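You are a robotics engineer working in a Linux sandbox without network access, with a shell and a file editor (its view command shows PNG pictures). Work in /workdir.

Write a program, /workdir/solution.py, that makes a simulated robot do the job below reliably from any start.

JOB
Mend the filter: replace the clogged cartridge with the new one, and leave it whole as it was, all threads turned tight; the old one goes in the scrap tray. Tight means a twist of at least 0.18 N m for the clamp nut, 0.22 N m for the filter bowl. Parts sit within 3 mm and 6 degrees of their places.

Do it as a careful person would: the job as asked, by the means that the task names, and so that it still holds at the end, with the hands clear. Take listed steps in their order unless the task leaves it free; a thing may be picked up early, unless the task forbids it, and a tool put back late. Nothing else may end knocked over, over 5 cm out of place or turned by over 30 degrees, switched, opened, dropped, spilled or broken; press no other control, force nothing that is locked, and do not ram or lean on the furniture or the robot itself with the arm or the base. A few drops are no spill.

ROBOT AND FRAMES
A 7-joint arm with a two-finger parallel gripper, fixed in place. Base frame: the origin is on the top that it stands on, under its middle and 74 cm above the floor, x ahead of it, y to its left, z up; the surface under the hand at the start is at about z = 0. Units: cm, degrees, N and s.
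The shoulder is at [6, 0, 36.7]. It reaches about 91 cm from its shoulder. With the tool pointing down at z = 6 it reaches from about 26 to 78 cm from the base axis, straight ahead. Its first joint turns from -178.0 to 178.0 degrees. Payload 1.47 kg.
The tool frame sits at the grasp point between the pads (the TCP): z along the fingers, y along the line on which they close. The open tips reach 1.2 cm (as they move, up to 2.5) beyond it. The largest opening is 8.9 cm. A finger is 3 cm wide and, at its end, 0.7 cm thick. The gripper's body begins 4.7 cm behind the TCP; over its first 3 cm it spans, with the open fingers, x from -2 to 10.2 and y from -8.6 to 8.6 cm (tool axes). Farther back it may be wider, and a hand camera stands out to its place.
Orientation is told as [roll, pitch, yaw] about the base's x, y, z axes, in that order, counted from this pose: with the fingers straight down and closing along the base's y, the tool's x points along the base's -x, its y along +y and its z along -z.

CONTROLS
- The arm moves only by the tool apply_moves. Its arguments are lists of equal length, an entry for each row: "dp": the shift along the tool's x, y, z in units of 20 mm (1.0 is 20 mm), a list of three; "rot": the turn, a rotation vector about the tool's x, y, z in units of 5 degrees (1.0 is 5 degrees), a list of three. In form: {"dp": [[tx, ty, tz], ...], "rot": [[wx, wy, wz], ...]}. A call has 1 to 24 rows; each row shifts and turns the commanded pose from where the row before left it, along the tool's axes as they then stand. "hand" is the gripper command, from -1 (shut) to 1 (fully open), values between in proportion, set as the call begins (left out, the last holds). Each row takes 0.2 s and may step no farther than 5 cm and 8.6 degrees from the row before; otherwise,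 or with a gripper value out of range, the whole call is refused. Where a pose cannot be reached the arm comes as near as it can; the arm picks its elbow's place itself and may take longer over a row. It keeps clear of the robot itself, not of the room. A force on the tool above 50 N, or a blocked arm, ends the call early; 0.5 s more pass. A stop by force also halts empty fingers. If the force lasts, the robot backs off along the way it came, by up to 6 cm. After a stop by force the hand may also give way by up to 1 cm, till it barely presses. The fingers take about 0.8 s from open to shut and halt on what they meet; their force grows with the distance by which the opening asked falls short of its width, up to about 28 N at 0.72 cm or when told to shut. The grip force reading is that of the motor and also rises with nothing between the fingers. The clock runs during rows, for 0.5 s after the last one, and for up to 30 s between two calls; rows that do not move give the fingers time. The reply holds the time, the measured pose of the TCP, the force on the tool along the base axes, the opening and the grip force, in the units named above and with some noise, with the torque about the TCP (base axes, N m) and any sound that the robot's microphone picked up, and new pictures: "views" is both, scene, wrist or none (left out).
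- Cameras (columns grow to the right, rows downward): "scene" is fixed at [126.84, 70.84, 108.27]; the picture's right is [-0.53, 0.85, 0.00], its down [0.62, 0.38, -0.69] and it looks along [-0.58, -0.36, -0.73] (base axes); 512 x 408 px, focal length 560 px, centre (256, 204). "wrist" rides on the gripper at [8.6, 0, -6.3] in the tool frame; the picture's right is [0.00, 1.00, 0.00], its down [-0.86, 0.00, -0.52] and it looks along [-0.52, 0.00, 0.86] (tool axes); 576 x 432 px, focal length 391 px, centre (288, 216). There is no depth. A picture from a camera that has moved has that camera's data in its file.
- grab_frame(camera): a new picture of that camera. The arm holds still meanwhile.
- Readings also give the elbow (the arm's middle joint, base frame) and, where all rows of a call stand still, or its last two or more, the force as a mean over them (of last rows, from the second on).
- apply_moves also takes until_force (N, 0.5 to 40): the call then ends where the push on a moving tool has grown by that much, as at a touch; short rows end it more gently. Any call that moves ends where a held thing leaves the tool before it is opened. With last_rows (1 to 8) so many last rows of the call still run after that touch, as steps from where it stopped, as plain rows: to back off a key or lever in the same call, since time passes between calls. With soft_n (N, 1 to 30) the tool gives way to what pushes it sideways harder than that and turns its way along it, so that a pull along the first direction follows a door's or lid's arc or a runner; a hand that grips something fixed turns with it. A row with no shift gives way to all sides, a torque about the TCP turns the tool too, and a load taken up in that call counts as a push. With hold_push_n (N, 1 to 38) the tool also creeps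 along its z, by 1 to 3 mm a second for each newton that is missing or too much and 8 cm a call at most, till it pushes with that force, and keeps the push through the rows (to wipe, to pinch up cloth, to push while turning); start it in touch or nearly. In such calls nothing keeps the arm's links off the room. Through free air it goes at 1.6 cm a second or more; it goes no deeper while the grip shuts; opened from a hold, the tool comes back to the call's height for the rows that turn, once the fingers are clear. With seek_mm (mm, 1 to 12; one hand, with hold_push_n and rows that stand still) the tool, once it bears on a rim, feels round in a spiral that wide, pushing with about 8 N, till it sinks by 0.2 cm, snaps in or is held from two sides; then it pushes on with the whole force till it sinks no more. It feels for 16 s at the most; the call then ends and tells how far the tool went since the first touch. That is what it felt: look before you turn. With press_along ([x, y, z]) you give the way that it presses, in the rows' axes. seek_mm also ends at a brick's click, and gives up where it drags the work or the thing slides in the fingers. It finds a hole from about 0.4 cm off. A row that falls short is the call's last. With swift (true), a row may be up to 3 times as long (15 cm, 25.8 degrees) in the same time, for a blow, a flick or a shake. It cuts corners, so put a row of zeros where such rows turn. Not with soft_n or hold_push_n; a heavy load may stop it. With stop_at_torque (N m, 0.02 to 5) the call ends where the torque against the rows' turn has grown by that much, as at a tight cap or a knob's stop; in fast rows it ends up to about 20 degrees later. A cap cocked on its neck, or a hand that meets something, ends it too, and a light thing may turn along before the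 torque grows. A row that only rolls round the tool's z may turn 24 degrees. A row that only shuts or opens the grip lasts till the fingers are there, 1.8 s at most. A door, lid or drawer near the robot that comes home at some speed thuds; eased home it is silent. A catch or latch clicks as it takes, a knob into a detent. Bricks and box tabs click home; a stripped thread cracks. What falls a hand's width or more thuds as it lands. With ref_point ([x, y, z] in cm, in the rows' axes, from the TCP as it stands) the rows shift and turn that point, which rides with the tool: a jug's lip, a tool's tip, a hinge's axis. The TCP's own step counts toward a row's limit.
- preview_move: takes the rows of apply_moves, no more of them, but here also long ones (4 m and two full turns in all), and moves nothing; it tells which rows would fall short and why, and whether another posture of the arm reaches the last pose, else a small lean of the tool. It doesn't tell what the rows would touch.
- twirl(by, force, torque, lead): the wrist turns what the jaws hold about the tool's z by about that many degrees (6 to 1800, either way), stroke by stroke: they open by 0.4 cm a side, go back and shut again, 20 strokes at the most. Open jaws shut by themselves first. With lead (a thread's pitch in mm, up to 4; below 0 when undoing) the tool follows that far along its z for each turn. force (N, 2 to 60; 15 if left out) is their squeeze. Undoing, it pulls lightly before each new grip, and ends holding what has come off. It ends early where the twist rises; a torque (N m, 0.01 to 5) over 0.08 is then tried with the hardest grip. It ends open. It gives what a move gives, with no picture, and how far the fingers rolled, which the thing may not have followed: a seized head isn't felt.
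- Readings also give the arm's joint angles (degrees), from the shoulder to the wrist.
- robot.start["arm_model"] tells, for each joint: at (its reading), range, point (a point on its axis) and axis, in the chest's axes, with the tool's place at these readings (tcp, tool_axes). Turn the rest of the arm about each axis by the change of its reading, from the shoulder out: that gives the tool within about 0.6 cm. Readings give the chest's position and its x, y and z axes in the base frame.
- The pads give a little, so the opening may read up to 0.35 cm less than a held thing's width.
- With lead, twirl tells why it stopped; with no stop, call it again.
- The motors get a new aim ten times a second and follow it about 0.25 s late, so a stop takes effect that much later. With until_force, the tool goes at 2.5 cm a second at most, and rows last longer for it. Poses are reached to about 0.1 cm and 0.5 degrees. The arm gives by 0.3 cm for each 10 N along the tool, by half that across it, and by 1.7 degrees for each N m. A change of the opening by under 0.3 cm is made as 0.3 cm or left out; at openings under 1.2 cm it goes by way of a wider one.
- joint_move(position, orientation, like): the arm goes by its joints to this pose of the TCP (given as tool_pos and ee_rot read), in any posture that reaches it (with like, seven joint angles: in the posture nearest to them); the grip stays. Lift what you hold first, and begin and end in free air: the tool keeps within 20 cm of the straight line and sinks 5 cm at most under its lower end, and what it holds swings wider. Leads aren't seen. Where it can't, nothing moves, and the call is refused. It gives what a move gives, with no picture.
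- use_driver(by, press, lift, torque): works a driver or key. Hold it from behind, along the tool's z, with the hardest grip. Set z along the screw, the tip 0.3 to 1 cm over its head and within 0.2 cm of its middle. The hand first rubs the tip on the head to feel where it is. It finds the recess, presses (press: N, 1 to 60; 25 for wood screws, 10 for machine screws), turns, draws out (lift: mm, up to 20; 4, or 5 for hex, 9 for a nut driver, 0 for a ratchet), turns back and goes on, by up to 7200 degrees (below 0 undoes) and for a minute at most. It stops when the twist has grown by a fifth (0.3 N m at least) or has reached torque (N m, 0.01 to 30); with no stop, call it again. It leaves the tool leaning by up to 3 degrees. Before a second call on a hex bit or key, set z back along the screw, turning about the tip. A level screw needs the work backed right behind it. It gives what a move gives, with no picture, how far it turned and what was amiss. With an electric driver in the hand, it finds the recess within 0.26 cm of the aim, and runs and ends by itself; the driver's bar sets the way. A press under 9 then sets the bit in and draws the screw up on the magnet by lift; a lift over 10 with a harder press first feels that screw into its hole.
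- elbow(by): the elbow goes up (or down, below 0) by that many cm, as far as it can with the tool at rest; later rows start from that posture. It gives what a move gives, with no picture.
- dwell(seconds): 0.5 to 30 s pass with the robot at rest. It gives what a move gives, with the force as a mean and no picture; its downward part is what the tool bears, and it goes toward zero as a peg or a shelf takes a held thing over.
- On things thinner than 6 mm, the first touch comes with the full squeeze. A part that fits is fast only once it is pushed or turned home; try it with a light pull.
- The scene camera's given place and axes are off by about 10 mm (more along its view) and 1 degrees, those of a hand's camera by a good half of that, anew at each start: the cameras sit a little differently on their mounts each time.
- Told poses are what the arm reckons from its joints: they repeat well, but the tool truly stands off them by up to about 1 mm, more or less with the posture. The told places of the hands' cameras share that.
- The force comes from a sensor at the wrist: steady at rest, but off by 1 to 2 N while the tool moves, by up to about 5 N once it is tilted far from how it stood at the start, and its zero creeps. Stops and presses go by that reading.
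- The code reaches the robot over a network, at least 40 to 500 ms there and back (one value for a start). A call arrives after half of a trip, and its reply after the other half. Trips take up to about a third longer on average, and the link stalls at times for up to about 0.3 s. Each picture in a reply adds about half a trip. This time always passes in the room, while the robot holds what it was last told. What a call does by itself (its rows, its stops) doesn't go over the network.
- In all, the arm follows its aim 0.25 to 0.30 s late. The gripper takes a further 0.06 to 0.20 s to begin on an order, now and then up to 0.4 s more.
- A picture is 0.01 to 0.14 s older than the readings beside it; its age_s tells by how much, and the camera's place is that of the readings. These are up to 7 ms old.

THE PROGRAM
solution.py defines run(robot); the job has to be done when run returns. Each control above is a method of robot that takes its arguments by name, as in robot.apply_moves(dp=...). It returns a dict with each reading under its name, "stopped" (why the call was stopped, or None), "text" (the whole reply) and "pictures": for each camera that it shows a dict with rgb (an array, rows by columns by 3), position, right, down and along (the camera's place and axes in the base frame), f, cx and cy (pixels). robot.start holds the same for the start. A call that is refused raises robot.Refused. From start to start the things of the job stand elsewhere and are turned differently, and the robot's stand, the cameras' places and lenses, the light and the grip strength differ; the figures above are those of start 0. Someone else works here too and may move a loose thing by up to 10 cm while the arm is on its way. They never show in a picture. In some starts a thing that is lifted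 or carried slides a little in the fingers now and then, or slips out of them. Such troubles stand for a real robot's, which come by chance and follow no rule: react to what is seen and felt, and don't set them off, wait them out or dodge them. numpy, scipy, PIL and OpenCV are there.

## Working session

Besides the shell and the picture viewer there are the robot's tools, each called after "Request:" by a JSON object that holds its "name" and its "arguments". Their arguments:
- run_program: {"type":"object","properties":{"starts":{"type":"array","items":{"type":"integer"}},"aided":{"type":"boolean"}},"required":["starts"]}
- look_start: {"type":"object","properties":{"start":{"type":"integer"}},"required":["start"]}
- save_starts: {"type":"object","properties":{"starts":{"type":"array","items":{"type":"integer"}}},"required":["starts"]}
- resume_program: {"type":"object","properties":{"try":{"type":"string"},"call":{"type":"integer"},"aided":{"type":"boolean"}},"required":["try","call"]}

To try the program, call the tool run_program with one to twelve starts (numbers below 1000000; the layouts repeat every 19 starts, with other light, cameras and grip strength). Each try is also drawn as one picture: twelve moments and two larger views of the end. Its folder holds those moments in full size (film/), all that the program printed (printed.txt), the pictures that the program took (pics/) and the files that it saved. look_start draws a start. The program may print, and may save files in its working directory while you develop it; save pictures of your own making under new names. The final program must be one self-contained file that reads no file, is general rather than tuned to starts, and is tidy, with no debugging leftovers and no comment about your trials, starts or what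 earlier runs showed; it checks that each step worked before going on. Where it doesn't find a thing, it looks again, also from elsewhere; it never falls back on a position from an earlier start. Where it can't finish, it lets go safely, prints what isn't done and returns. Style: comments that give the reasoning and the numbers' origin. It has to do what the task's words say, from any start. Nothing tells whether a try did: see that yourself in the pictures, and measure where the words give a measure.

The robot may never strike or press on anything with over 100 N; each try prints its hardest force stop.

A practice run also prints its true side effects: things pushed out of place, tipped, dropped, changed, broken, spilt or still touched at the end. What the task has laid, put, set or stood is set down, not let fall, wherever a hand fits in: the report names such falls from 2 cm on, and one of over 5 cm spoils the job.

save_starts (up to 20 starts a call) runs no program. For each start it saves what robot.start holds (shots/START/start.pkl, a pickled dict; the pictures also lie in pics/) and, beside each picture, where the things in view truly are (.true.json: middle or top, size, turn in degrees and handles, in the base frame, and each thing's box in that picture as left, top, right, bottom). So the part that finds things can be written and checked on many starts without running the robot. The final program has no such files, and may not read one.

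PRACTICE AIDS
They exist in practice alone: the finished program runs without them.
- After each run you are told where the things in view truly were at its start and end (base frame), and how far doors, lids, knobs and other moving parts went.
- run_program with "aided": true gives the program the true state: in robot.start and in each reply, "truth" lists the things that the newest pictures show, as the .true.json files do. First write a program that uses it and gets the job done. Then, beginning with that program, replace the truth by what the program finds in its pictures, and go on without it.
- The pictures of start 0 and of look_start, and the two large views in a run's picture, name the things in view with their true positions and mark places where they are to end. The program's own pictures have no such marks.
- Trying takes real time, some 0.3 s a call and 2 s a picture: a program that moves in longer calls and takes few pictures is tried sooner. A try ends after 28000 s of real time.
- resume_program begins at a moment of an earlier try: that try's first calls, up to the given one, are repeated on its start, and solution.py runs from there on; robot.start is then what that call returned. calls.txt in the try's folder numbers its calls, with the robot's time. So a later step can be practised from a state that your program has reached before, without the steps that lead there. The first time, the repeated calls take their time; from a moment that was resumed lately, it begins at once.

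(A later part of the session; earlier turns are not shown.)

```bash
cd /workdir && cat src/d_find.py src/e_arm.py
```

```text
# ---------------------------------------------------------------------------------------------
# Finding things by colour and outline. Colours are taken relative to the table's wood as the
# same camera sees it, which cancels that camera's brightness and cast.
# ---------------------------------------------------------------------------------------------

def wood_colour(colours):
    """The typical colour among those that can be wood (red over blue by a good third or more)."""
    colours = colours.reshape(-1, 3)
    warm = (colours[:, 1] > 0.3) & (colours[:, 1] < 0.95) & (np.abs(colours[:, 2] - 0.07) < 0.1)
    return np.median(colours[warm], axis=0) if warm.any() else np.array([4.7, 0.6, 0.06])


def looks(kind, colours):
    """Whether colours (relative to the wood) are of a kind. Uncoloured things lie 0.35 to 0.5
    under the wood in red over blue; glare on the table takes off up to 0.25, and makes even
    black plastic as light as the wood."""
    light, warm, green = np.moveaxis(colours, -1, 0)
    plain = (warm < -0.25) & (warm > -0.75)
    return {
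        "wood": lambda: (warm > -0.27) & (warm < 0.35) & (np.abs(green) < 0.1),
        "red": lambda: (green < -0.27) & (warm > -0.25),
        "blue": lambda: warm < -0.7,
        "white": lambda: plain & (light > -0.4),
        "grey": lambda: plain & (light > -1.3) & (light < 0.7),
        "black": lambda: plain & (light < 0.2),
        "steel": lambda: (warm < -0.12) & (warm > -0.8),
        "brown": lambda: (warm > -0.15) & (green > -0.27) & (green < 0.02),
    }[kind]()


def share_of(kind, view, wood, points):
    """The share of those points that the view sees which have a kind of colour (last axis)."""
    seen = view.sees(points)
    right = looks(kind, view.colour_at(points) - wood) & seen
    return right.sum(axis=-1) / np.maximum(seen.sum(axis=-1), 0.5 * seen.shape[-1])


def filter_places(view, wood):
    """Likely places of the filter, best first: a dark foot on open table, over it a mirror body
    that shows the table's colour, and a round top at the bowl's height."""
    places = at_height(grid(ARM_AXIS, 72, 1.0), 0)
    towards = unit(at_height(view.eye - places, 0))[..., None, :]
    beside = np.cross(UP, towards)

    def arc(radius, z, half_angle):
        a = np.radians(np.linspace(-half_angle, half_angle, 11))[:, None]
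        return places[..., None, :] + radius * (np.cos(a) * towards + np.sin(a) * beside) + z * UP

    foot = view.colour_at(arc(3.7, 1.0, 100)) - wood
    score = np.mean((foot[..., 0] < -0.25) & (foot[..., 1] < -0.2), axis=-1)
    score *= share_of("wood", view, wood, arc(9.0, 0.0, 120))
    score *= 0.3 + 0.7 * share_of("wood", view, wood, arc(2.9, 8.0, 50))
    score *= 0.5 + 0.5 * share_of("steel", view, wood, places[..., None, :] + ring(1.7, BOWL_TOP, 8))
    score *= np.abs(np.linalg.norm(places[..., :2] - ARM_AXIS, axis=-1) - 47) < 25
    found = []
    for index in peaks(ndimage.gaussian_filter(score, 0.7), 4, 5):
        tops, fit = edge_map(view, BOWL, BOWL_TOP, places[index], 2.0, sides=False)
        if score[index] > 0.15:
            found.append((score[index] * fit.max(), tops.reshape(-1, 3)[fit.argmax()][:2]))
    return [place for _, place in sorted(found, key=lambda entry: -entry[0])]


def find_tray(view, wood, centre, half):
    """The tray's middle and the heading of its long side, or None: its 13 x 11 cm outline is
    slid and turned over the red in the picture, at half its height. Hidden spots don't count."""
    step = 0.25 if half < 30 else 0.5
    places = at_height(grid(centre, half, step), 1.6)
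    red = looks("red", view.colour_at(places) - wood)
    votes = (np.where(red, 1.0, -1.0) * view.sees(places)).astype(np.float32)
    box, best = grid((0, 0), 10.5, step), (0.45, None)
    for heading in np.radians(np.arange(0, 180, 4)):
        u, v = np.abs(box @ direction(heading)), np.abs(box @ direction(heading + np.pi / 2))
        inside = (u < 6.5) & (v < 5.5)
        kernel = inside - 0.3 * ((u < 8.0) & (v < 7.0) & ~inside)
        score = cv2.filter2D(votes, -1, kernel / inside.sum(), borderType=cv2.BORDER_CONSTANT)
        if score.max() > best[0]:
            best = (score.max(), (places.reshape(-1, 3)[score.argmax()][:2], heading))
    return best[1]


def face_of(part):
    """Points on a part's top face, from its middle."""
    return np.vstack([ring(0.5 * part.radius, n=6), ring(0.8 * part.radius, n=10)])


def colour_spots(view, wood, part, z, centre, half):
    """Up to four places at height z where a patch of the part's colour and size shows."""
    places = at_height(grid(centre, half, part.radius / 4), z)[..., None, :]
    score = share_of(part.colour, view, wood, places + face_of(part))
    score *= 1.1 - share_of(part.colour, view, wood, places + ring(1.6 * part.radius, n=12))
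    score = ndimage.gaussian_filter(score, 0.8)
    return [places[i][0] for i in peaks(score, 4, 4) if score[i] > 0.3]


def open_ground(view, wood, part, top, neighbours):
    """How much of the ground round a part is table or tray, leaving out its known neighbours.
    A low share rules out the parts drawn on the leaflet."""
    view = view.without([*neighbours, (*top[:2], part.radius, top[2])])
    around = at_height(top, 0.0) + ring(part.radius + 1.5)
    return share_of("wood", view, wood, around) + share_of("red", view, wood, around)


def find_upright(view, wood, part, centre, half, neighbours=(), floor=0.0):
    """The top of a part that stands within `half` of a centre, or None. Colour proposes places,
    and the outline and open ground have to confirm them."""
    z, r = floor + part.height, part.radius
    if view.eye[2] < z + 6:
        return None
    guesses = [(spot, 0.5 * r) for spot in colour_spots(view, wood, part, z, centre, half)]
    best_top, best_share = None, 0.6
    for guess, slack in guesses + [(np.asarray(centre), min(half, 4.0))]:
        tops, fit = edge_map(view, part, z, guess, slack, sides=part is not BOWL)
        top, share = fit_upright(view, part, tops.reshape(-1, 3)[fit.argmax()], sides=part is not BOWL)
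        coloured = share_of(part.colour, view, wood, top + face_of(part)) > (0.3 if part is BOWL else 0.6)
        beyond_doubt = share > 0.88 and np.linalg.norm(top[:2] - centre[:2]) < 1.0
        around = open_ground(view, wood, part, top, neighbours)
        if (share > best_share and view.sees(top + ring(r)).mean() > 0.6
                and (coloured and around > 0.6 or beyond_doubt and around > 0.3)):
            best_top, best_share = top, share
            if share > 0.75:
                break
    return best_top


def find_wheels(view, wood, part, centre, half, neighbours):
    """The ways in which a fallen part may stand on its rim like a wheel: for each, how well it
    fits the picture, its middle and its axis."""
    def placed(v):
        return at_height(v, part.radius), at_height(direction(v[2]), 0.0)

    def rims(v):
        middle, axis = placed(v)
        return outline(part, middle + axis * part.height / 2, axis, view.eye)

    for spot in colour_spots(view, wood, part, part.radius, centre, half):
        if open_ground(view, wood, part, spot, neighbours) < 0.6:
            continue
        for heading in np.radians(np.arange(0, 180, 15)):
            numbers, (share,) = fit_outlines(lambda v: [(view, rims(v))], (*spot[:2], heading),
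                                             (1, 1, 0.3), (15, 8, 4, 2.5))
            middle, axis = placed(numbers)
            if share > 0.55 and share_of(part.colour, view, wood, 0.3 * middle + 0.7 * rims(numbers)[0]) > 0.7:
                yield share, middle, axis


def find_on_rod(view, part, centre, z):
    """The top of a part on the filter's axis at about height z, or None."""
    tops, fit = edge_map(view, part, z, centre, 0.8, sides=False)
    top, (share,) = fit_outlines(lambda v: [(view, outline(part, v, UP, view.eye, sides=False))],
                                 tops.reshape(-1, 3)[fit.argmax()], (0.5, 0.5, 0.5), (4, 2.5, 2))
    return top if share > 0.45 and np.linalg.norm(top[:2] - centre) < 0.5 else None


def find_in_hand(view, hold):
    """How the held part sits now, and how well that fits the picture. One picture can't tell a
    shift along its sight line, so only a slide up or down between the pads is sought."""
    down = view.tool_axes.T @ -UP

    def fit(slide):
        def shape(v):       # the second number takes up the camera's error across the pads
            top = view.tool + view.tool_axes @ (hold.top + v[0] * down + [0, v[1], 0])
            return outline(hold.part, top, view.tool_axes @ hold.axis, view.eye)

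        numbers, (share,) = fit_outlines(lambda v: [(view, shape(v))], (slide, 0.0), (0.5, 0.1),
                                         (7, 4, 2.5), masked=False)
        return numbers[0], share

    # Much of the outline stays on some edge when the part slides, so all slides are always tried,
    # from a little behind the first hold to the fingertips. One has to fit better to be believed.
    fits = [fit(slide) for slide in (0.0, *np.arange(-hold.slid - 0.6, FINGERTIP - hold.top[2], 0.3))]
    slide, share = max(fits, key=lambda entry: entry[1] - 0.08 * min(abs(entry[0]), 1.5))
    return replace(hold, top=hold.top + slide * down, slid=hold.slid + slide), share


# ---------------------------------------------------------------------------------------------
# Moving the arm
# ---------------------------------------------------------------------------------------------

class Mishap(Exception):
    """A step went wrong in a way that a fresh look and another try may mend."""


class Crowded(Mishap):
    """The parked bowl stands where the hand has to go."""


class CannotFinish(Exception):
    """The job has to be left as it is."""


def bearing(point):
    return np.degrees(np.arctan2(point[1] - ARM_AXIS[1], point[0] - ARM_AXIS[0]))


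def distance_out(point):
    return np.linalg.norm(np.asarray(point)[..., :2] - ARM_AXIS, axis=-1)


def easy_posture(point):
    """Joint angles with the tool pointing down and the elbow up, over the line to a point: the
    posture that leaves most room."""
    return [bearing(point), 0, 0, 105, 0, 75, 0]


@dataclass(frozen=True)
class Pose:
    """A pose of the tool. At twist 0 the camera is on the side away from the arm, and the twist
    is close to the last joint's angle. Pitch swings the fingers towards the camera's side."""
    position: np.ndarray
    twist: float = 0.0
    pitch: float = 0.0

    @property
    def axes(self):
        return tool_axes([0, 0, bearing(self.position) - 180 - self.twist]) @ turn([0, self.pitch, 0])

    def raised(self, by):
        return Pose(self.position + by * UP, self.twist, self.pitch)

    def at(self, z):
        return self.raised(z - self.position[2])

    def overreach(self):
        """How far outward the pose lies beyond reach. The wrist's centre is 24.7 cm behind the
        TCP and 7.6 cm off the tool's axis; upper arm and forearm span 64.9 cm from the shoulder,
        of which 63.6 are used so that the elbow never locks."""
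        back = -24.7 * self.axes[:, 2]
        outward = at_height(direction(np.radians(bearing(self.position))), 0)
        wrist = self.position + back - 7.6 * unit(outward - back * (outward @ back) / 24.7 ** 2)
        return distance_out(wrist) - np.sqrt(max(63.6 ** 2 - (wrist[2] - 36.7) ** 2, 0.0))

    def within_reach(self):
        outward = at_height(direction(np.radians(bearing(self.position))), 0)
        return Pose(self.position - max(self.overreach(), 0.0) * outward, self.twist, self.pitch)


@dataclass(frozen=True)
class Hold:
    """How a part sits in the fingers: the middle of its top in the tool's axes, the pitch of the
    tool at which it is upright, and how far it seems to have slid since it was gripped."""
    part: Part
    top: np.ndarray
    lean: float
    slid: float = 0.0

    @property
    def axis(self):
        return turn([0, -self.lean, 0]) @ -UP

    def pose_for(self, top, twist):
        """The tool's pose that stands the part upright with its top at a point."""
        pose = Pose(top, twist, self.lean)
        for _ in range(2):
            pose = Pose(top - pose.axes @ self.top, twist, self.lean)
        return pose


class Arm:
    """The robot's controls in terms of poses. Every move starts from the measured pose."""

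    def __init__(self, robot):
        self.robot, self.reply, self.hold = robot, robot.start, None

    @property
    def position(self):
        return np.array(self.reply["tool_pos"], float)

    @property
    def opening(self):
        return self.reply["gripper_width"]

    @property
    def pose(self):
        axes = tool_axes(self.reply["ee_rot"])
        twist = bearing(self.position) - 180 - np.degrees(np.arctan2(-axes[0, 1], axes[1, 1]))
        twist += 360 * round((self.reply["joint angles"][6] - twist) / 360)
        return Pose(self.position, twist, np.degrees(np.arctan2(axes[2, 0], -axes[2, 2])))

    @property
    def wrist_flipped(self):
        """Low down near the base the wrist passes through its straight posture, and may come out
        turned over. The last joint then lies far from the twist and soon meets its stop."""
        return abs(self.reply["joint angles"][6] - self.pose.twist) > 80

    def call(self, control, **arguments):
        """Use a control; gives why it stopped ('' if it ran to its end)."""
        try:
            self.reply = getattr(self.robot, control)(**arguments)
        except self.robot.Refused as refusal:
            raise Mishap(f"a move was refused: {refusal}") from refusal
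        if self.hold and self.opening < 2 * self.hold.part.radius - 0.6:
            part, self.hold = self.hold.part, None
            raise Mishap(f"the {part.name} slipped out of the fingers")
        return self.reply["stopped"] or ""

    def rest(self, rows=1, **options):
        return self.call("apply_moves", dp=[[0, 0, 0]] * rows, rot=[[0, 0, 0]] * rows, **options)

    def open_to(self, opening):
        self.hold = None
        self.rest(3, hand=float(np.clip(opening / 4.45 - 1, -1, 1)))    # 8.9 cm from -1 to 1

    def follow(self, poses, **options):
        """Go through poses, with a row for each, or more where one may not step so far (5 cm, 8.6
        degrees). True if nothing stopped the arm."""
        position, axes = self.position, tool_axes(self.reply["ee_rot"])
        shifts, turns = [], []
        for pose in poses:
            shift, swing = pose.position - position, Rotation.from_matrix(axes.T @ pose.axes).as_rotvec(degrees=True)
            count = int(max(np.linalg.norm(shift) / 4.9, np.linalg.norm(swing) / 8.5)) + 1
            for k in range(count):
                shifts.append(((axes @ turn(swing * k / count)).T @ shift / count / 2).tolist())
                turns.append((swing / count / 5).tolist())
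            position, axes = pose.position, pose.axes
        for k in range(0, len(shifts), 24):
            if self.call("apply_moves", dp=shifts[k:k + 24], rot=turns[k:k + 24], **options):
                return False
        return True

    def line(self, goal, step=2.5, **options):
        """Go straight to a pose, `step` cm and at most 7 degrees a row."""
        start = self.pose
        shift = goal.position - start.position
        swing = abs(goal.twist - start.twist) + abs(goal.pitch - start.pitch)
        swing += abs(bearing(goal.position) - bearing(start.position))
        count = int(np.ceil(max(np.linalg.norm(shift) / step, swing / 7, 1)))
        return self.follow([Pose(start.position + t * shift, start.twist + t * (goal.twist - start.twist),
                                 start.pitch + t * (goal.pitch - start.pitch))
                            for t in np.arange(1, count + 1) / count], **options)

    def unflip(self):
        """Turn a flipped wrist back, high over the table. The joints are led there in small steps,
        since in one long joint move the elbow may swing out backwards, into a wall."""
        self.line(self.pose.at(38.0).within_reach())
        model = self.robot.start["arm_model"]
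        for angles in np.linspace(self.reply["joint angles"], easy_posture(self.position), 7)[1:]:
            place, axes = np.array(model["tcp"]), np.transpose(model["tool_axes"])
            for k in reversed(range(7)):
                swing = turn(np.multiply(model["axis"][k], angles[k] - model["at"][k]))
                place, axes = model["point"][k] + swing @ (place - model["point"][k]), swing @ axes
            rpy = Rotation.from_matrix(axes @ tool_axes([0, 0, 0]).T).as_euler("xyz", degrees=True)
            if self.call("joint_move", position=list(place + self.reply["chest position"]),
                         orientation=list(rpy), like=list(angles)):
                raise Mishap("the wrist could not be turned back")

    def roll(self, by, rise=0.0, **options):
        """Turn about the tool's own axis, clockwise as seen from above; gives why it stopped."""
        count = int(np.ceil(abs(by) / 15))
        return self.call("apply_moves", dp=[[0, 0, -rise / 2 / count]] * count,
                         rot=[[0, 0, by / 5 / count]] * count, **options)

    def comes_up(self):
        """Pull lightly: True if the held thing follows. What is fast stops the hand within 0.4 cm."""
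        return self.line(self.pose.raised(0.9), 0.1, until_force=9)

    def check_arrival(self, goal):
        if np.linalg.norm(goal.position - self.position) > 0.8:
            raise Mishap("the arm did not get to where it was sent")

    def move(self, goal, step=2.5):
        """A straight move through free air."""
        self.line(goal, step)
        self.check_arrival(goal)

    def settle(self, goal):
        """Move, then take out what is left: a move ends up to 1 mm and 0.5 degrees off."""
        for _ in range(3):
            self.move(goal, 1.5)
            lean = np.degrees(np.linalg.norm(tool_axes(self.reply["ee_rot"])[:, 2] - goal.axes[:, 2]))
            if np.linalg.norm(goal.position - self.position) < 0.08 and lean < 0.35:
                return

    def feel_down(self, goal, step=0.5):
        """Lower the held thing to a pose, or till something bears it (then True). It may only
        have brushed an edge, so a stop counts when a second one comes at the same height."""
        for _ in range(6):
            before = self.position[2]
            if self.line(goal, step, until_force=5):
                return False
            if before - self.position[2] < 0.12:
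                break
            step = min(step, 0.15)
        return True

    def land(self, goal, lowest=0.0):
        """Lower the held part till it is borne (then True), slowly for the last 0.7 cm before the
        pose where that is due. The touch decides: a slide may have been misjudged in the picture."""
        z = goal.position[2]
        return (self.feel_down(goal.at(max(z + 0.7, lowest)))
                or self.feel_down(goal.at(max(z - 1.2 - max(self.hold.slid, 0.0), lowest)), 0.12))

    def seek(self, mm):
        """Feel round for the way down. That tilts the hand, so it is set upright again: where the
        held part sank, or else where it was."""
        before = self.pose
        self.rest(3, hold_push_n=6, seek_mm=mm)
        sank = before.position[2] - self.position[2] > 0.15
        self.line(replace(before, position=self.position) if sank else before)
```

```bash
cd /workdir && cat src/f_room.py; sed -n 1,260p src/g_job.py
```

```text
# ---------------------------------------------------------------------------------------------
# What stands where, and how the hand keeps clear of it
# ---------------------------------------------------------------------------------------------

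def hand_points(opening, hold=None):
    """Points on the underside of the hand and of what it holds, in the tool's axes."""
    fingers = [(x, side * (opening / 2 + y), z) for side in (-1, 1) for x in (-1.3, 1.3)
               for y, z in ((0.0, FINGERTIP), (0.8, FINGERTIP), (2.2, -1.2))]
    body = [(x, y, -4.7) for x in (-2.5, 2.5) for y in (-8.6, -6, -3, 0, 3, 6, 8.6)]
    body += [(x, y, -4.7) for x in (5.0, 7.6, 10.2) for y in (-3, 0, 3)]
    body += [(-4.0, y, z) for y in (-4, 0, 4) for z in (-7.7, -12.0, -18.0)]
    points = np.array(fingers + body)
    if hold:
        # A deeply held part can slide farther than the 2.5 cm that every way leaves under it.
        spare = max(FINGERTIP - hold.top[2] - 2.5, 0.0)
        rim = ring(hold.part.radius, n=8) @ turn([0, -hold.lean, 0]).T + hold.top
        points = np.vstack([points, rim, rim - (hold.part.height + spare) * hold.axis])
    return points


class Room:
    """A map of the table in 0.5 cm cells, and the places of the known things on it."""

    CELL, HALF = 0.5, 100.0
    TALL = 27.0     # what isn't known is taken to be as high as the leaflet
    STAND = np.array([[-16.0, -16.0], [15.0, 22.0]])    # corners of the robot's own plate
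    STAND_TOP = 10.5

    def __init__(self, centre):
        self.centre = centre            # the filter's axis
        self.tops = {}                  # loose parts: the middle of the top, where last seen
        self.tray = None                # middle and heading
        self.bad_spots = []             # where a part could not be set down
        self.cells = at_height(grid(ARM_AXIS, self.HALF, self.CELL), 0)
        self.low = np.zeros(self.cells.shape[:2], bool)
        self.littered = np.zeros_like(self.low)         # last seen with something unknown on it
        self.votes = np.zeros(self.cells.shape[:2])     # above 0: table rather than floor
        self.to_tall = self.to_litter = None

    def index(self, points):
        ij = np.rint((np.asarray(points)[..., :2] - ARM_AXIS + self.HALF) / self.CELL).astype(int)
        ij = np.clip(ij, 0, len(self.cells) - 1)
        return ij[..., 1], ij[..., 0]

    def away_from(self, point):
        return np.linalg.norm(self.cells[..., :2] - point[:2], axis=-1)

    def posts(self, skip=()):
        """The known things as upright cylinders (x, y, radius, top): the filter's foot with its
        two ports, its bowl or stack, the loose parts, and the tray in four quarters."""
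        posts = [(*top[:2], part.radius, top[2]) for part, top in self.tops.items() if part not in skip]
        posts += [(*self.centre, part.radius, part.height) for part in (FOOT, STACK) if part not in skip]
        if self.tray and TRAY not in skip:
            middle, heading = self.tray
            posts += [(*(middle + u * direction(heading) + v * direction(heading + np.pi / 2)), 4.0, TRAY.height)
                      for u in (-3.25, 3.25) for v in (-2.75, 2.75)]
        return np.reshape(posts, (-1, 4))

    def stand_distance(self, points):
        xy = np.asarray(points)[..., :2]
        return np.linalg.norm(xy - np.clip(xy, *self.STAND), axis=-1)

    def take_in(self, view, wood):
        """Where a sight line ends on wood or on the tray, nothing tall stands. The floor is wood
        too, but less yellow and, with its planks, more finely patterned than the table."""
        pixels = view.project(self.cells)
        in_view = view.sees(self.cells) & (self.away_from(view.eye) < 2.2 * view.eye[2])
        seen = in_view & view.without(self.posts()).sees(self.cells)
        colours = view.read(view.colour, pixels) - wood
        wooden = looks("wood", colours) & seen
        self.low |= wooden | (looks("red", colours) & seen)
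        self.littered[in_view] = (seen & ~wooden)[in_view]
        self.to_tall = self.to_litter = None
        near = wooden & (self.away_from(self.centre) < 17)
        if near.sum() > 200 and view.eye[2] > 35:
            light = view.colour[..., 0]
            fine = np.abs(cv2.GaussianBlur(light, (0, 0), 0.6) - cv2.GaussianBlur(light, (0, 0), 1.8))
            fine = view.read(cv2.GaussianBlur(np.minimum(fine, 0.03), (0, 0), 4), pixels)
            yellow = colours[..., 2] - 0.15 * colours[..., 1]       # glare lowers both alike
            floor = fine / np.median(fine[near]) - 1 - (yellow - np.median(yellow[near])) / 0.025
            self.votes[seen] += np.where(wooden, np.clip(1.2 - floor, -1, 1), -1)[seen]

    def known_ground(self):
        covered = np.zeros_like(self.low)
        for x, y, radius, _ in self.posts():
            covered |= self.away_from(np.array([x, y])) < radius + 2.5
        return covered

    def tall_distance(self, points):
        if self.to_tall is None:
            self.low |= self.known_ground()
            tall = ndimage.binary_opening(~self.low, iterations=3)
            self.to_tall = (ndimage.distance_transform_edt(~tall) - ndimage.distance_transform_edt(tall)) * self.CELL
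        return self.to_tall[self.index(points)]

    def litter_distance(self, points):
        """To the nearest thing, 2 cm wide or more, that isn't where anything is known to be."""
        if self.to_litter is None:
            litter = ndimage.binary_opening(self.littered, np.ones((4, 4)))
            self.to_litter = ndimage.distance_transform_edt(~litter) * self.CELL
        return self.to_litter[self.index(points)]

    def gaps(self, points, posts):
        """For each point and obstacle: the distance across, and the height over its top."""
        beside = np.linalg.norm(points[:, None, :2] - posts[:, :2], axis=-1) - posts[:, 2]
        others = [self.tall_distance(points), self.stand_distance(points), self.litter_distance(points)]
        return (np.column_stack([beside, *others]),
                points[:, 2:] - np.append(posts[:, 3], [self.TALL, self.STAND_TOP, NEW.height]))

    def clearance(self, pose, shape, skip=()):
        return np.maximum(*self.gaps(pose.position + shape @ pose.axes.T, self.posts(skip))).min()

    def bowl_gap(self, pose, shape):
        """The distance from the parked bowl to those parts of the hand that are lower than it."""
        points = pose.position + shape @ pose.axes.T
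        if BOWL not in self.tops:
            return np.inf
        low = points[points[:, 2] < self.tops[BOWL][2] + 1.0]
        return np.linalg.norm(low[:, :2] - self.tops[BOWL][:2], axis=1).min(initial=np.inf) - BOWL.radius

    def safe_height(self, pose, shape, margin=2.5):
        """The lowest TCP height here that leaves a margin to everything. Loose things may have
        been moved unseen: a low one may be anywhere, the bowl anywhere within 10 cm."""
        points, posts = pose.position + shape @ pose.axes.T, self.posts()
        if BOWL in self.tops:
            posts = np.vstack([posts, (*self.tops[BOWL][:2], BOWL.radius + STRAY - margin, self.tops[BOWL][2])])
        beside, over = self.gaps(points, posts)
        lowest = min(points[:, 2].min() - 1.5, over[beside < margin + 0.5].min(initial=np.inf))
        return pose.position[2] + margin - lowest

    def way(self, start, goal, shape):
        """Rows from one pose to another: up, round the arm's axis just high enough, and down."""
        swing = bearing(goal.position) - bearing(start.position)
        radii = distance_out(start.position), distance_out(goal.position)
        turning = abs(goal.twist - start.twist - swing) + abs(goal.pitch - start.pitch)
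        count = int(max(np.radians(abs(swing)) * max(radii) + abs(radii[1] - radii[0]), turning / 3)) + 2
        track = np.linspace([bearing(start.position), radii[0], start.position[2], start.twist, start.pitch],
                            [bearing(goal.position), radii[1], goal.position[2], goal.twist, goal.pitch], count)

        def pose_of(row):
            return Pose(at_height(ARM_AXIS + row[1] * direction(np.radians(row[0])), row[2]), *row[3:])

        ends = track[[0, -1]].copy()
        needed = [self.safe_height(pose_of(row), shape) for row in track]
        track[:, 2] = np.maximum(track[:, 2], ndimage.maximum_filter1d(needed, 7))
        track = np.vstack([ends[0], track, ends[1]])
        # Rows of equal effort: 3 cm or 7 degrees of the hand's own turn each.
        steps = np.diff(track, axis=0)
        length = np.linalg.norm(np.diff([pose_of(row).position for row in track], axis=0), axis=1)
        effort = np.maximum(length / 3, (np.abs(steps[:, 3] - steps[:, 0]) + np.abs(steps[:, 4])) / 7)
        effort = np.concatenate([[0], np.cumsum(effort + 1e-6)])
        marks = np.linspace(0, effort[-1], int(np.ceil(effort[-1])) + 1)[1:]
        rows = np.column_stack([np.interp(marks, effort, column) for column in track.T])
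        return [pose_of(row).within_reach() for row in rows]

    def best_twist(self, pose_for, shape, now, skip=(), failed=()):
        """The pose, of those that `pose_for(twist)` gives, with room for the hand (4 cm is enough),
        a wide berth for the bowl, little turning, and the last joint well inside its range. Twists
        that have failed are shunned, as far as the hand can still hover at others."""
        def cost(twist):
            pose = pose_for(twist)
            berth = 0.0 if BOWL in skip else min(self.bowl_gap(pose, shape), STRAY + 2)
            shunned = sum(1.5 * np.exp(-((twist - other) / 35) ** 2) for other in failed)
            barred = bool(failed) and self.clearance(pose.raised(3.5), shape, skip) < 0.5
            return (-min(self.clearance(pose, shape, skip), 4.0) - 0.2 * berth
                    + abs(twist - now) / 300 + abs(twist) / 200 + shunned + 20 * barred)
        return pose_for(min(np.arange(-120.0, 121.0, 15.0), key=cost))

    def parking_place(self, part):
        """The bare spot near the filter that best meets the distances the hand needs."""
        bare = (ndimage.gaussian_filter(self.votes, 2.0) > 0.1) | self.known_ground()
        regions, _ = ndimage.label(ndimage.binary_opening(bare, iterations=4))
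        table = regions == regions[self.index(self.centre)]
        to_edge = ndimage.distance_transform_edt(table) * self.CELL - part.radius
        to_filter, out = self.away_from(self.centre), distance_out(self.cells)
        # The hand's body is 8.6 cm to each side and passes over all but the bowl and the stack.
        slack = [to_edge - 5.0, self.tall_distance(self.cells) - 9.0, self.stand_distance(self.cells) - 12.0,
                 self.litter_distance(self.cells) - 6.5, to_filter - (15.0 if part is BOWL else 13.0),
                 out - 28, 66 - out]
        slack += [self.away_from(spot) - 6.0 for spot in self.bad_spots]
        # A toppled bowl rolls off. Where there is room it is kept 22 cm from the low things and
        # 19.5 cm from the filter: then the hand can't meet it even if someone moves it.
        berth = np.minimum(to_filter + 2.5, 22.0) if part is BOWL else np.full(out.shape, 22.0)
        for other, place in [*self.tops.items(), (TRAY, self.tray[0])]:
            if other is not part:
                apart = self.away_from(place)
                slack.append(apart - (14.0 if BOWL in (part, other) or other is TRAY else 8.5))
                berth = np.minimum(berth, apart) if BOWL in (part, other) else berth
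        merit = np.minimum(np.min(slack, axis=0), 1.5) + 0.25 * berth - 0.08 * to_filter + 0.05 * np.minimum(to_edge, 11)
        merit[to_edge < 2.5] = -np.inf
        if not np.isfinite(merit.max()):
            raise CannotFinish("no bare spot was seen on the table")
        return self.cells.reshape(-1, 3)[merit.argmax()][:2]

# ---------------------------------------------------------------------------------------------
# The job
# ---------------------------------------------------------------------------------------------

def grip_pose(part, top, twist, pitch=0.0):
    """The pose that puts the pads' middle (1.4 cm past the TCP) on an upright part's axis. A
    pitched hand stays higher, as the fingertips' corners then dip towards the table."""
    pinch = top + (part.grip - 1.4 + 1.2 * abs(np.sin(np.radians(pitch)))) * UP
    return Pose(pinch - 1.4 * Pose(pinch, twist, pitch).axes[:, 2], twist, pitch)


def open_width(part):
    """An opening that leaves 1.4 cm on each side of a part."""
    return 2 * part.radius + 2.9


def release_width(part):
    """An opening that leaves 0.8 cm on each side of a part."""
    return 2 * part.radius + 1.6


class Job:
    def __init__(self, robot):
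        self.arm, self.mount = Arm(robot), Mount(robot.start)
        self.calibration = self.room = self.wood = None
        self.fitted = {BOWL: BOWL_TOP, NUT: NUT_TOP}    # what is on the filter, by its top's height
        self.undone = {CLOGGED, NEW}                    # what is not yet where it has to end

    # ---- looking and getting about ----

    def look(self):
        self.arm.rest(views="wrist")
        view, hold = View(self.arm.reply, "wrist", self.mount), self.arm.hold
        if hold:
            top, axis = view.tool + view.tool_axes @ hold.top, view.tool_axes @ hold.axis
            view.blank(outline(hold.part, top, axis, view.eye)[0], 12)
        return view

    def shape(self):
        return hand_points(self.arm.opening, self.arm.hold)

    def go(self, goal):
        if self.arm.wrist_flipped:
            self.arm.unflip()
        goal = goal.within_reach()
        self.arm.follow(self.room.way(self.arm.pose, goal, self.shape()))
        self.arm.check_arrival(goal)

    def over_filter(self, z, twist):
        return Pose(at_height(self.room.centre, z), twist)

    def twist_at_filter(self):
        """A twist for working on the filter, with room for the hand at its lowest."""
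        return self.room.best_twist(lambda twist: self.over_filter(LOWEST_OVER_ROD, twist),
                                    hand_points(open_width(NEW)), self.arm.pose.twist, [FOOT, STACK]).twist

    # ---- getting to know the place ----

    def find_filter(self):
        """Go over the filter, as the scene camera or else the wrist camera shows it. At 38 cm
        the fingers clear the leaflet even where a joint move dips."""
        self.arm.open_to(8.9)
        self.arm.move(self.arm.pose.at(max(38.0, self.arm.position[2])))
        for twist in (None, 0.0, 110.0, -110.0):
            if twist is not None:
                self.arm.move(Pose(self.arm.position, twist))
            self.arm.rest(views="both")
            for view in (View(self.arm.reply, "scene"), View(self.arm.reply, "wrist", self.mount)):
                wood = wood_colour(view.colour_at(at_height(grid(ARM_AXIS, 70, 2), 0)))
                for place in filter_places(view, wood)[:2]:
                    self.calibration = Calibration(self.mount, place)
                    with suppress(Mishap):
                        self.arm.call("joint_move", position=[*place, 38.0],
                                      orientation=[0, 0, bearing(place) % 360 - 180], like=easy_posture(place))
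                        # The scene camera's pose is off by enough to shift a place by 5 cm.
                        if self.calibration.add(self.look(), BOWL, BOWL_TOP, 8.0):
                            return
        raise CannotFinish("the filter was not found")

    def survey(self):
        """Look round from over the filter: that calibrates the camera and maps the table."""
        self.find_filter()
        views = [self.calibration.sights[0][0]]
        for twist in (65.0, 130.0, -65.0, -130.0):
            self.arm.move(Pose(at_height(self.calibration.centre, 37.0), twist))
            views.append(self.look())
            self.calibration.add(views[-1], BOWL, BOWL_TOP, 3.0)
        # Near views, some off to the side, tell a shift of the camera from a turn of it.
        for twist, aside in ((-110.0, (0, 0)), (-10.0, (-3, 3)), (-10.0, (2.5, -3.5)), (75.0, (0, 0))):
            pose = Pose(at_height(self.calibration.centre, 20.0), twist)
            self.arm.move(Pose(pose.position + pose.axes @ [*aside, 0], twist))
            self.calibration.add(self.look(), BOWL, BOWL_TOP, 2.0)
        if np.sum(self.calibration.scatter() < 0.25) < 6:
            raise CannotFinish("the pictures of the filter do not agree on its place")
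        centre = self.calibration.centre
        self.room = Room(centre)
        self.wood = wood_colour(np.array([v.colour_at(at_height(grid(centre, 14, 1), 0)) for v in views]))
        for view in views:
            view.seat()
            self.room.take_in(view, self.wood)
        self.room.tray = self.search(TRAY, views)
        self.room.tops[NEW] = self.search(NEW, views)
        for view in views:      # once more, now that these two are known and no longer litter
            self.room.take_in(view, self.wood)

    def spot(self, thing, view, centre, half):
        """Find the tray or a loose part within `half` of a centre. The other known things are
        blanked out, so that none is taken for it (the bowl's top may show in front of low ones).
        Failing that the whole picture counts, as the part may lie close against one of them."""
        if thing is TRAY:
            return find_tray(view, self.wood, centre, half + 9)
        others = self.room.posts([thing])
        for picture in (view.without(others[others[:, 3] > thing.height - 3]), view):
            top = find_upright(picture, self.wood, thing, centre, half, others)
            if top is not None:
                return top
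        return None

    def spot_wheel(self, part, views, centre, half):
        """The middle and axis of a small part that has fallen onto its rim, or None."""
        if part in (BOWL, TRAY):
            return None
        others, upright = self.room.posts([part]), self.room.posts([part, FOOT, TRAY])
        fits = [fit for view in views for fit in find_wheels(view.without(upright), self.wood, part, centre, half, others)
                if np.linalg.norm(fit[1][:2] - self.room.centre) > FOOT.radius]
        return max(fits, key=lambda fit: fit[0])[1:] if fits else None

    def search(self, thing, views=()):
        """Find the tray or a loose part anywhere: in the views given, and then in new ones from
        over the filter and from farther along the table."""
        centre, views = self.room.centre, list(views)
        for view in views:
            found = self.spot(thing, view, centre, 45)
            if found is not None:
                return found
        for aside in (0.0, 25.0, -25.0):
            out = direction(np.radians(bearing(centre) + aside)) * distance_out(centre)
            for twist in (0.0, 120.0, -120.0):
                self.go(Pose(at_height(ARM_AXIS + out, 37.0), twist))
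                views.append(self.look())
                self.room.take_in(views[-1], self.wood)
                found = self.spot(thing, views[-1], self.arm.position, 40)
                if found is not None:
                    return found
        wheel = self.spot_wheel(thing, views, centre, 50)
        if wheel is None:
            raise CannotFinish(f"the {thing.name} was not found")
        return at_height(wheel[0], thing.height)

    def locate(self, part):
        """Go over a loose part and see it from there, wherever it has got to. Something may hide
        it from one side, so each new look is from another."""
        failed = []
        for _ in range(6):
            top = self.room.tops[part]
            self.go(self.plan_grip(part, top, failed).at(top[2] + 15))
            failed.append(self.arm.pose.twist)
            view = self.look()
            seen = self.spot(part, view, top, STRAY + 4)
            if seen is not None:
                self.room.tops[part] = seen
                self.room.take_in(view, self.wood)
                return
            wheel = self.spot_wheel(part, [view], top, 3)
            if wheel is None:
                self.room.tops[part] = self.search(part)
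            else:
                self.room.tops[part] = at_height(wheel[0], part.height)
                self.room.take_in(view, self.wood)
                self.topple(part, *wheel)
        raise CannotFinish(f"the {part.name} is not where it seems to be")

    def bowl_stayed(self, pose, shape):
        """Before the hand goes low where the parked bowl may have been moved to, look for the
        bowl, from high enough to see its top. False if it stands elsewhere now."""
        gap = self.room.bowl_gap(pose, shape)
        if gap < 0.8:
            raise Crowded("the bowl stands in the hand's way")
        if gap > STRAY:
            return True
        before = self.room.tops[BOWL]
        self.go(pose.at(24.0))
        if self.spot(BOWL, self.look(), before, 1.0) is None:
            self.locate(BOWL)
        return np.linalg.norm(self.room.tops[BOWL] - before) < 1.0

    # ---- taking a part from the table ----

    def plan_grip(self, part, top, failed):
        """An upright grip with room for the hand; for a far part, the least pitch that reaches."""
        if grip_pose(part, top, 0.0).overreach() <= 0:
            return self.room.best_twist(lambda twist: grip_pose(part, top, twist),
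                                        hand_points(open_width(part)), self.arm.pose.twist, [part], failed)
        poses = [grip_pose(part, top, 0.0, pitch) for pitch in np.arange(5.0, 46.0, 5.0)]
        return next((pose for pose in poses if pose.overreach() <= 0), poses[-1])

    def topple(self, part, middle, axis):
        """Lay a part that stands on its rim onto a face: grip it across, tip it by 38 degrees (it
        goes over from 30 on) and let go of it on the table. The hand leans as little as it can."""
        def pose_for(twist, pitch):
            return Pose(middle - 1.4 * Pose(middle, twist, pitch).axes[:, 2], twist, pitch)

        def merit(ends):
            room = min(self.room.clearance(pose, self.shape(), [part]) for pose in ends)
            return (min(room, 2.0) - 5 * max(0.0, *(pose.overreach() for pose in ends))
                    - abs(ends[0].twist) / 200 - abs(ends[0].pitch + ends[1].pitch) / 40)

        square = (bearing(middle) - np.degrees(np.arctan2(axis[1], axis[0]))) % 180
        ways = [(pose_for(twist, lean - tip), pose_for(twist, lean + tip))
                for twist in (square, square - 180) if abs(twist) < 140 for lean in (0, 12, 24) for tip in (19, -19)]
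        grip, tipped = max(ways, key=merit)
        if max(grip.overreach(), tipped.overreach()) > 0.8:
            raise CannotFinish(f"the {part.name} has rolled out of reach")
        if self.bowl_stayed(grip, self.shape()) and self.bowl_stayed(tipped, self.shape()):
            self.go(grip.raised(6.0))
            if self.arm.line(grip, 1.0, until_force=5):
                self.arm.rest(3, hand=-1.0)
                self.arm.follow([pose_for(grip.twist, pitch).raised(0.8)
                                 for pitch in np.linspace(grip.pitch, tipped.pitch, 9)], until_force=12)
                self.arm.feel_down(self.arm.pose.raised(-1.2), 0.12)
                self.arm.open_to(open_width(part))
            self.arm.move(self.arm.pose.raised(6.0), 1.5)

    def pick(self, part):
        """Grip a part on the table and lift it. It is looked at from above, from just over it
        and between the fingers, since it may be moved at any time. If that fails again and again
        it may lie close to something, so other twists and a narrower opening are tried."""
        failed = []
        for attempt in range(12):
            self.arm.open_to(open_width(part) if attempt < 3 else 2 * part.radius + 1.2)
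            self.locate(part)
            grip = self.plan_grip(part, self.room.tops[part], failed[1:])
            if grip.overreach() > 0.8:
                raise CannotFinish(f"the {part.name} is out of reach")
            if (part is BOWL or self.bowl_stayed(grip, self.shape())) and self.close_in(part, grip, attempt < 3):
                return
            failed.append(grip.twist)
        raise CannotFinish(f"the {part.name} could not be picked up")

    def close_in(self, part, grip, strict):
        """True if the part is gripped and lifted. Two looks in a row have to agree first, with the
        fingertips 2.7 cm over it; if strict, it also has to show clearly between the fingers."""
        top = self.room.tops[part]
        self.go(grip.at(self.arm.position[2]))
        for count in range(4):
            self.arm.move(grip.at(top[2] + 5.0))
            view = self.look()
            before, top = top, self.spot(part, view, top, 7)
            if top is None:
                return False
            self.room.tops[part] = top
            self.room.take_in(view, self.wood)
            if np.linalg.norm(top - before) > 1.5:
                return False
            grip = grip_pose(part, top, grip.twist, grip.pitch)
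            if count and np.linalg.norm(top - before) < 0.15:
                break
        else:
            return False
```

```bash
cd /workdir && sed -n 260,630p src/g_job.py
```

```text
            return False
        self.arm.move(grip.at(top[2] + 4.0))
        if self.arm.line(grip, 1.0, until_force=5):
            self.arm.settle(grip)
            view = self.look()
            seen, (share,) = fit_outlines(lambda v: [(view, outline(part, v, UP, view.eye))],
                                          top, (1, 1, 0.3), (10, 5, 2.5))
            if share > (0.4 if strict else 0.2) and np.linalg.norm(seen - top) < 0.6:
                if self.shut_on(part, top):
                    del self.room.tops[part]
                    self.arm.move(self.arm.pose.raised(3.0), 1.0)
                    return True
                self.arm.open_to(open_width(part))
        self.arm.move(self.arm.pose.at(top[2] + 5.0), 1.0)
        return False

    def shut_on(self, part, top):
        """Shut the fingers on an upright part; True if they stop at its width (the pads give 0.35 cm)."""
        self.arm.rest(3, hand=-1.0)
        if not -0.4 < self.arm.opening - 2 * part.radius < 0.25:
            return False
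        pose = self.arm.pose
        offset = pose.axes.T @ (top - pose.position)
        self.arm.hold = Hold(part, offset * [1, 0, 1], pose.pitch if abs(pose.pitch) > 2 else 0.0)
        return True

    def check_hold(self):
        """Look at the held part and follow it if it has slid. Gives the view."""
        view = self.look()
        hold, share = find_in_hand(view, self.arm.hold)
        if share > 0.45 and abs(hold.slid - self.arm.hold.slid) > 0.2:      # beyond the fit's own scatter
            self.arm.hold = hold
        return view

    # ---- setting a part down ----

    def pose_to_set(self, top, skip=()):
        """The pose that stands the held part at a point, with room for the hand to open."""
        hold = self.arm.hold
        if abs(hold.lean) > 4:
            return hold.pose_for(top, 0.0)
        return self.room.best_twist(lambda twist: hold.pose_for(top, twist),
                                    hand_points(open_width(hold.part)), self.arm.pose.twist, skip)

    def set_down(self, top, twist):
        """Lower the held part till the ground bears it, let go and rise clear of it."""
        part = self.arm.hold.part
        goal = self.arm.hold.pose_for(top, twist)
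        self.arm.move(goal.raised(3.0), 1.5)
        if not self.arm.land(goal) or self.arm.position[2] > goal.position[2] + 1.5:
            self.arm.move(goal.raised(4.0), 1.0)
            self.room.bad_spots.append(top)
            raise Mishap(f"the {part.name} met no ground at the height expected")
        self.arm.open_to(release_width(part))
        self.arm.move(self.arm.pose.at(top[2] + 5.0), 1.5)

    def park(self):
        """Stand the held part on a spot that is seen to be bare."""
        part = self.arm.hold.part
        for attempt in range(6):
            top = at_height(self.room.parking_place(part), part.height)
            pose = self.pose_to_set(top)
            if self.bowl_stayed(pose, hand_points(release_width(part))):
                self.go(pose.raised(4.5))
                self.room.take_in(self.check_hold(), self.wood)
                # Where spot after spot looks taken, glare is likelier: the touch then decides.
                if self.room.litter_distance(top) > part.radius + 2 or attempt > 2:
                    break
        else:
            raise Mishap(f"no spot was found for the {part.name}")
        self.set_down(top, pose.twist)
        seen = self.spot(part, self.look(), top, 5)
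        self.room.tops[part] = top if seen is None else seen

    def scrap(self):
        """Lay the held cartridge in the tray, looking at the tray again on the way down."""
        part = self.arm.hold.part
        for height in (13.0, 5.0, 5.0, 5.0, 5.0, 5.0):
            middle = self.room.tray[0]
            # Up to 2 cm off the middle still leaves the fingers room: towards the easier reach.
            out = distance_out(middle)
            top = at_height(middle + unit(middle - ARM_AXIS) * np.clip(np.clip(out, 23, 69) - out, -2, 2),
                            TRAY_FLOOR + part.height)
            pose = self.pose_to_set(top, [TRAY])
            if not self.bowl_stayed(pose, hand_points(release_width(part))):
                continue
            self.go(pose.raised(height))
            view = self.check_hold()
            tray = self.spot(TRAY, view, middle, STRAY + 2)
            self.room.tray = tray or self.search(TRAY)
            self.room.take_in(view, self.wood)
            if tray and height < 6 and np.linalg.norm(tray[0] - middle) < 1.0:
                break
        else:
            raise Mishap("the tray is not where it seemed to be")
        self.set_down(top, pose.twist)
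        self.arm.open_to(8.9)
        for rise in (6.0, 5.0):
            self.arm.move(self.arm.pose.raised(rise))
            if find_upright(self.look(), self.wood, part, top, 3, floor=TRAY_FLOOR) is not None:
                self.undone.remove(part)
                return
        print(f"The {part.name} was set down in the tray, but is not seen there")

    # ---- taking the filter apart ----

    def look_at_filter(self):
        shape = hand_points(open_width(NEW))
        self.bowl_stayed(self.over_filter(LOWEST_OVER_ROD, self.twist_at_filter()), shape)
        self.go(self.over_filter(18.0, self.twist_at_filter()))
        return self.look()

    def top_cartridge(self, z):
        """Which cartridge lies uppermost, by the colour of its face at height z."""
        face = at_height(self.room.centre, z) + ring(1.6)
        view = self.look_at_filter()
        for twist in (90.0, -90.0, 0.0):
            shares = {p: share_of(p.colour, view, self.wood, face) for p in (MINERAL, CARBON, CLOGGED)}
            part = max(shares, key=shares.get)
            if shares[part] > 0.4 and find_on_rod(view, part, self.room.centre, z) is not None:
                return part
            self.go(self.over_filter(20.0, twist))
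            view = self.look()
        raise CannotFinish("the stack is not as the leaflet shows it")

    def grip_on_filter(self, part, twist):
        return self.over_filter(max(self.fitted[part] + part.grip, LOWEST_OVER_ROD), twist)

    def take_off(self, part):
        """Take a part off the filter, unscrewing it if it has a thread, and lift it clear."""
        self.arm.open_to(open_width(part))
        view = self.look_at_filter()
        grip = self.grip_on_filter(part, self.arm.pose.twist)
        self.arm.settle(grip.at(max(17.0, grip.position[2] + 2.5)))
        if not self.arm.line(grip, 1.0, until_force=5):
            raise Mishap(f"something is in the way of the {part.name}")
        self.arm.settle(grip)
        if part is NUT and self.fitted[NUT] == NUT_TOP:
            # Seen from this near, the nut pins down the camera's seat for the small parts.
            self.calibration.add(view, NUT, NUT_TOP, 1.0)
            self.calibration.add(self.look(), NUT, NUT_TOP, 0.7)
        self.undone.add(part)
        if part.lead:
            self.unscrew(part)
        else:
            self.grip_fitted(part)
        del self.fitted[part]
        self.check_hold()
        self.lift_clear()

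    def grip_fitted(self, part):
        if not self.shut_on(part, at_height(self.room.centre, self.fitted[part])):
            raise Mishap(f"the {part.name} was not gripped")

    def wind_back(self, part, twist):
        """Turn the open hand round a threaded part, and centre it there afresh."""
        self.arm.open_to(release_width(part))
        if abs(twist - self.arm.pose.twist) > 30:
            self.arm.roll(twist - self.arm.pose.twist)
        self.arm.settle(self.grip_on_filter(part, twist))

    def unscrew(self, part):
        """Undo a thread stroke by stroke till a light pull lifts the part. Twirl, with its harder
        grip, only breaks it loose: it would let go of a part that has just come off."""
        tight = self.fitted[part] in (BOWL_TOP, NUT_TOP)
        rise = part.lead / 10 * STROKE / 360
        for _ in range(int(part.turns * 360 / STROKE) + 6):
            if tight:
                self.arm.call("twirl", by=-150, force=40, lead=-part.lead)
            self.wind_back(part, STROKE / 2)
            self.grip_fitted(part)
            tight = bool(self.arm.roll(-STROKE, rise, stop_at_torque=part.torque))
            if not tight:
                self.fitted[part] += rise
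                if self.arm.comes_up():
                    return
        raise CannotFinish(f"the {part.name} does not come off")

    def lift_clear(self):
        """Lift the held part till its foot is 3 cm over the stack, allowing for any slide."""
        for _ in range(3):
            hold = self.arm.hold
            clear = hold.pose_for(at_height(self.room.centre, NUT_TOP + 3.0 + hold.part.height), 0.0).position[2]
            if self.arm.position[2] > clear - 0.6:
                return
            self.arm.move(self.arm.pose.at(clear), 1.0)
            self.check_hold()

    # ---- putting it together ----

    def line_up(self, foot, twist):
        """Hold the part upright on the filter's axis with its foot at a height."""
        top = at_height(self.room.centre, foot + self.arm.hold.part.height)
        self.go(self.arm.hold.pose_for(top + 2.0 * UP, twist))
        self.check_hold()
        self.arm.settle(self.arm.hold.pose_for(top, twist))

    def check_seated(self, part, z):
        """Draw the hand back and see that the part lies at its height, to within the 0.3 cm that
        one picture can tell and the 0.3 cm that it may be off."""
        self.arm.open_to(open_width(part))
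        self.arm.move(self.arm.pose.at(18.0), 1.5)
        for swing in (0.0, 60.0, 60.0):
            self.arm.move(self.over_filter(18.0, self.arm.pose.twist - np.copysign(swing, self.arm.pose.twist)))
            top = find_on_rod(self.look(), part, self.room.centre, z)
            if top is not None and abs(top[2] - z) < (0.3 if part is BOWL else 0.55):
                self.fitted[part] = z
                self.undone.remove(part)
                return
        raise Mishap(f"the {part.name} is not seen on its seat")

    def slide_on(self, z):
        """Slide the held cartridge down the rod till its top is at z."""
        part = self.arm.hold.part
        self.bowl_stayed(self.over_filter(LOWEST_OVER_ROD, self.twist_at_filter()), hand_points(open_width(part)))
        self.line_up(ROD_TOP + 1.0, self.twist_at_filter())
        goal = self.arm.hold.pose_for(at_height(self.room.centre, z), self.arm.pose.twist)
        for _ in range(3):
            self.arm.land(self.arm.pose.at(goal.position[2]), LOWEST_OVER_ROD - 0.1)
            if self.arm.position[2] - goal.position[2] < 1.2:
                return self.check_seated(part, z)
            self.arm.seek(4)        # it bears on the rod's end or shoulder
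        raise Mishap(f"the {part.name} does not go on the rod")

    def start_thread(self, z):
        """Set the held nut or bowl on its thread and turn it in till a light pull shows it caught."""
        part = self.arm.hold.part
        start = at_height(self.room.centre, z + part.turns * part.lead / 10)
        self.line_up((NUT_TOP if part is BOWL else ROD_TOP) + 1.0, -135.0)
        for attempt in range(3):
            goal = self.arm.hold.pose_for(start, self.arm.pose.twist)
            if not self.arm.land(self.arm.pose.at(goal.position[2])):
                break
            # A nut on the rod's end stands 0.35 cm too high. The bowl's height in the fingers isn't
            # known that well, but its wide mouth seldom needs the help.
            if attempt or (part is NUT and self.arm.position[2] - goal.position[2] > 0.2):
                self.arm.seek(3)
            if self.arm.position[2] - goal.position[2] > 1.2:
                break
            self.arm.call("apply_moves", dp=[[0, 0, 0]] * 20, rot=[[0, 0, 0]] * 2 + [[0, 0, 3]] * 18, hold_push_n=5)
            if not self.arm.comes_up():
                self.fitted[part] = start[2] - 0.75 * part.lead / 10
                return
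            self.arm.settle(self.arm.hold.pose_for(start + UP, -135.0))
        raise Mishap(f"the {part.name} does not catch on its thread")

    def tighten(self, part):
        """Turn on in small steps; True once the wrist, at rest, bears the part's torque."""
        zero = self.arm.reply["wrist_torque"][2]
        self.grip_fitted(part)
        for _ in range(24):
            self.arm.roll(2.0)
            torque = self.arm.reply["wrist_torque"][2] - zero
            if torque >= part.torque:
                print(f"The {part.name} is tightened to {torque:.2f} N m")
                return True
        return False

    def screw_on(self, z):
        """Screw the held nut or bowl on and turn it tight, with its top at z."""
        part = self.arm.hold.part
        self.start_thread(z)
        self.wind_back(part, 0.0)
        for _ in range(8):
            seated = "rose" in self.arm.call("twirl", by=900, force=30, torque=0.25, lead=part.lead)
            rolled = self.arm.reply["fingers rolled"]
            self.fitted[part] = max(z, self.fitted[part] - rolled / 360 * part.lead / 10)
            self.wind_back(part, 0.0)
            if seated and self.tighten(part):
                return self.check_seated(part, z)
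            self.arm.open_to(release_width(part))
        raise Mishap(f"the {part.name} does not come tight")

    # ---- the whole ----

    def recover(self, part, seat):
        """After a mishap, get the hand empty and clear, and learn where the part has got to."""
        at_filter = np.linalg.norm(self.arm.position[:2] - self.room.centre) < 3
        if self.arm.hold and not (at_filter and part in self.fitted):
            if at_filter:
                self.lift_clear()
            return self.park()
        lost_at = self.arm.position
        self.arm.open_to(open_width(part))
        self.arm.move(self.arm.pose.at(max(lost_at[2] + 2, 18.0)), 1.5)
        if part in self.room.tops:
            return
        if at_filter or part in self.fitted:
            view = self.look_at_filter()
            self.fitted.pop(part, None)
            for z in np.arange(seat, seat + 1.3 if part.lead else ROD_TOP + part.height + 0.5, 0.6):
                top = find_on_rod(view, part, self.room.centre, z)
                if top is not None and share_of(part.colour, view, self.wood, top + ring(0.7 * part.radius)) > 0.3:
                    self.fitted[part] = top[2]
                    return
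        self.room.tops[part] = at_height(lost_at, part.height)

    def shift(self, part, seat, deliver):
        """Take a part from wherever it is and deliver it; `seat` is its top's height on the filter."""
        trouble = None
        for _ in range(7):
            try:
                if trouble:
                    self.recover(part, seat)
                if isinstance(trouble, Crowded):
                    self.shift(BOWL, BOWL_TOP, self.park)
                trouble = None
                if part in self.fitted:
                    self.take_off(part)
                else:
                    self.pick(part)
                if abs(self.arm.hold.lean) < 4 or deliver == self.park:
                    return deliver()
                self.park()     # held aslant: stand it down within easy reach and take it afresh
            except Mishap as mishap:
                print(f"Trying again: {mishap}")
                trouble = mishap
        raise CannotFinish(f"the {part.name} could not be put in its place")

    def mend(self):
        self.survey()
        # A far cartridge is fetched first: if that fails, the filter is still whole.
        if grip_pose(NEW, self.room.tops[NEW], 0.0).overreach() > 0:
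            self.shift(NEW, SEAT + NEW.height, self.park)
        self.shift(BOWL, BOWL_TOP, self.park)
        self.shift(NUT, NUT_TOP, self.park)
        sound = []
        for level in (3, 2, 1):
            z = SEAT + level * NEW.height
            part = self.top_cartridge(z)
            self.fitted[part] = z
            if part is CLOGGED:
                break
            self.shift(part, z, self.park)
            sound.insert(0, (part, z))
        else:
            raise CannotFinish("no clogged cartridge was found")
        self.shift(CLOGGED, z, self.scrap)
        for part, seat in [(NEW, z)] + sound:
            self.shift(part, seat, lambda: self.slide_on(seat))
        for part, seat in ((NUT, NUT_TOP), (BOWL, BOWL_TOP)):
            self.shift(part, seat, lambda: self.screw_on(seat))

    def withdraw(self):
        """Leave with the hand empty and clear: what is still held is stood on the table, or
        failing that on whatever lies under it."""
        with suppress(Mishap, CannotFinish):
            if self.arm.hold and self.arm.hold.part not in self.fitted:
                self.lift_clear()
                self.park()
        with suppress(Mishap):
            if self.arm.hold and self.arm.hold.part not in self.fitted:
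                self.arm.feel_down(self.arm.pose.at(2.0))
            self.arm.open_to(max(self.arm.opening, open_width(NEW)) + 1.5)
            self.arm.move(self.arm.pose.at(max(self.arm.position[2], 30.0)).within_reach(), 1.5)


def run(robot):
    job = Job(robot)
    try:
        job.mend()
    except (Mishap, CannotFinish) as trouble:
        print(f"Stopped: {trouble}")
    job.withdraw()
    if job.undone:
        print("Not done, or not confirmed:", ", ".join(sorted(part.name for part in job.undone)))
```

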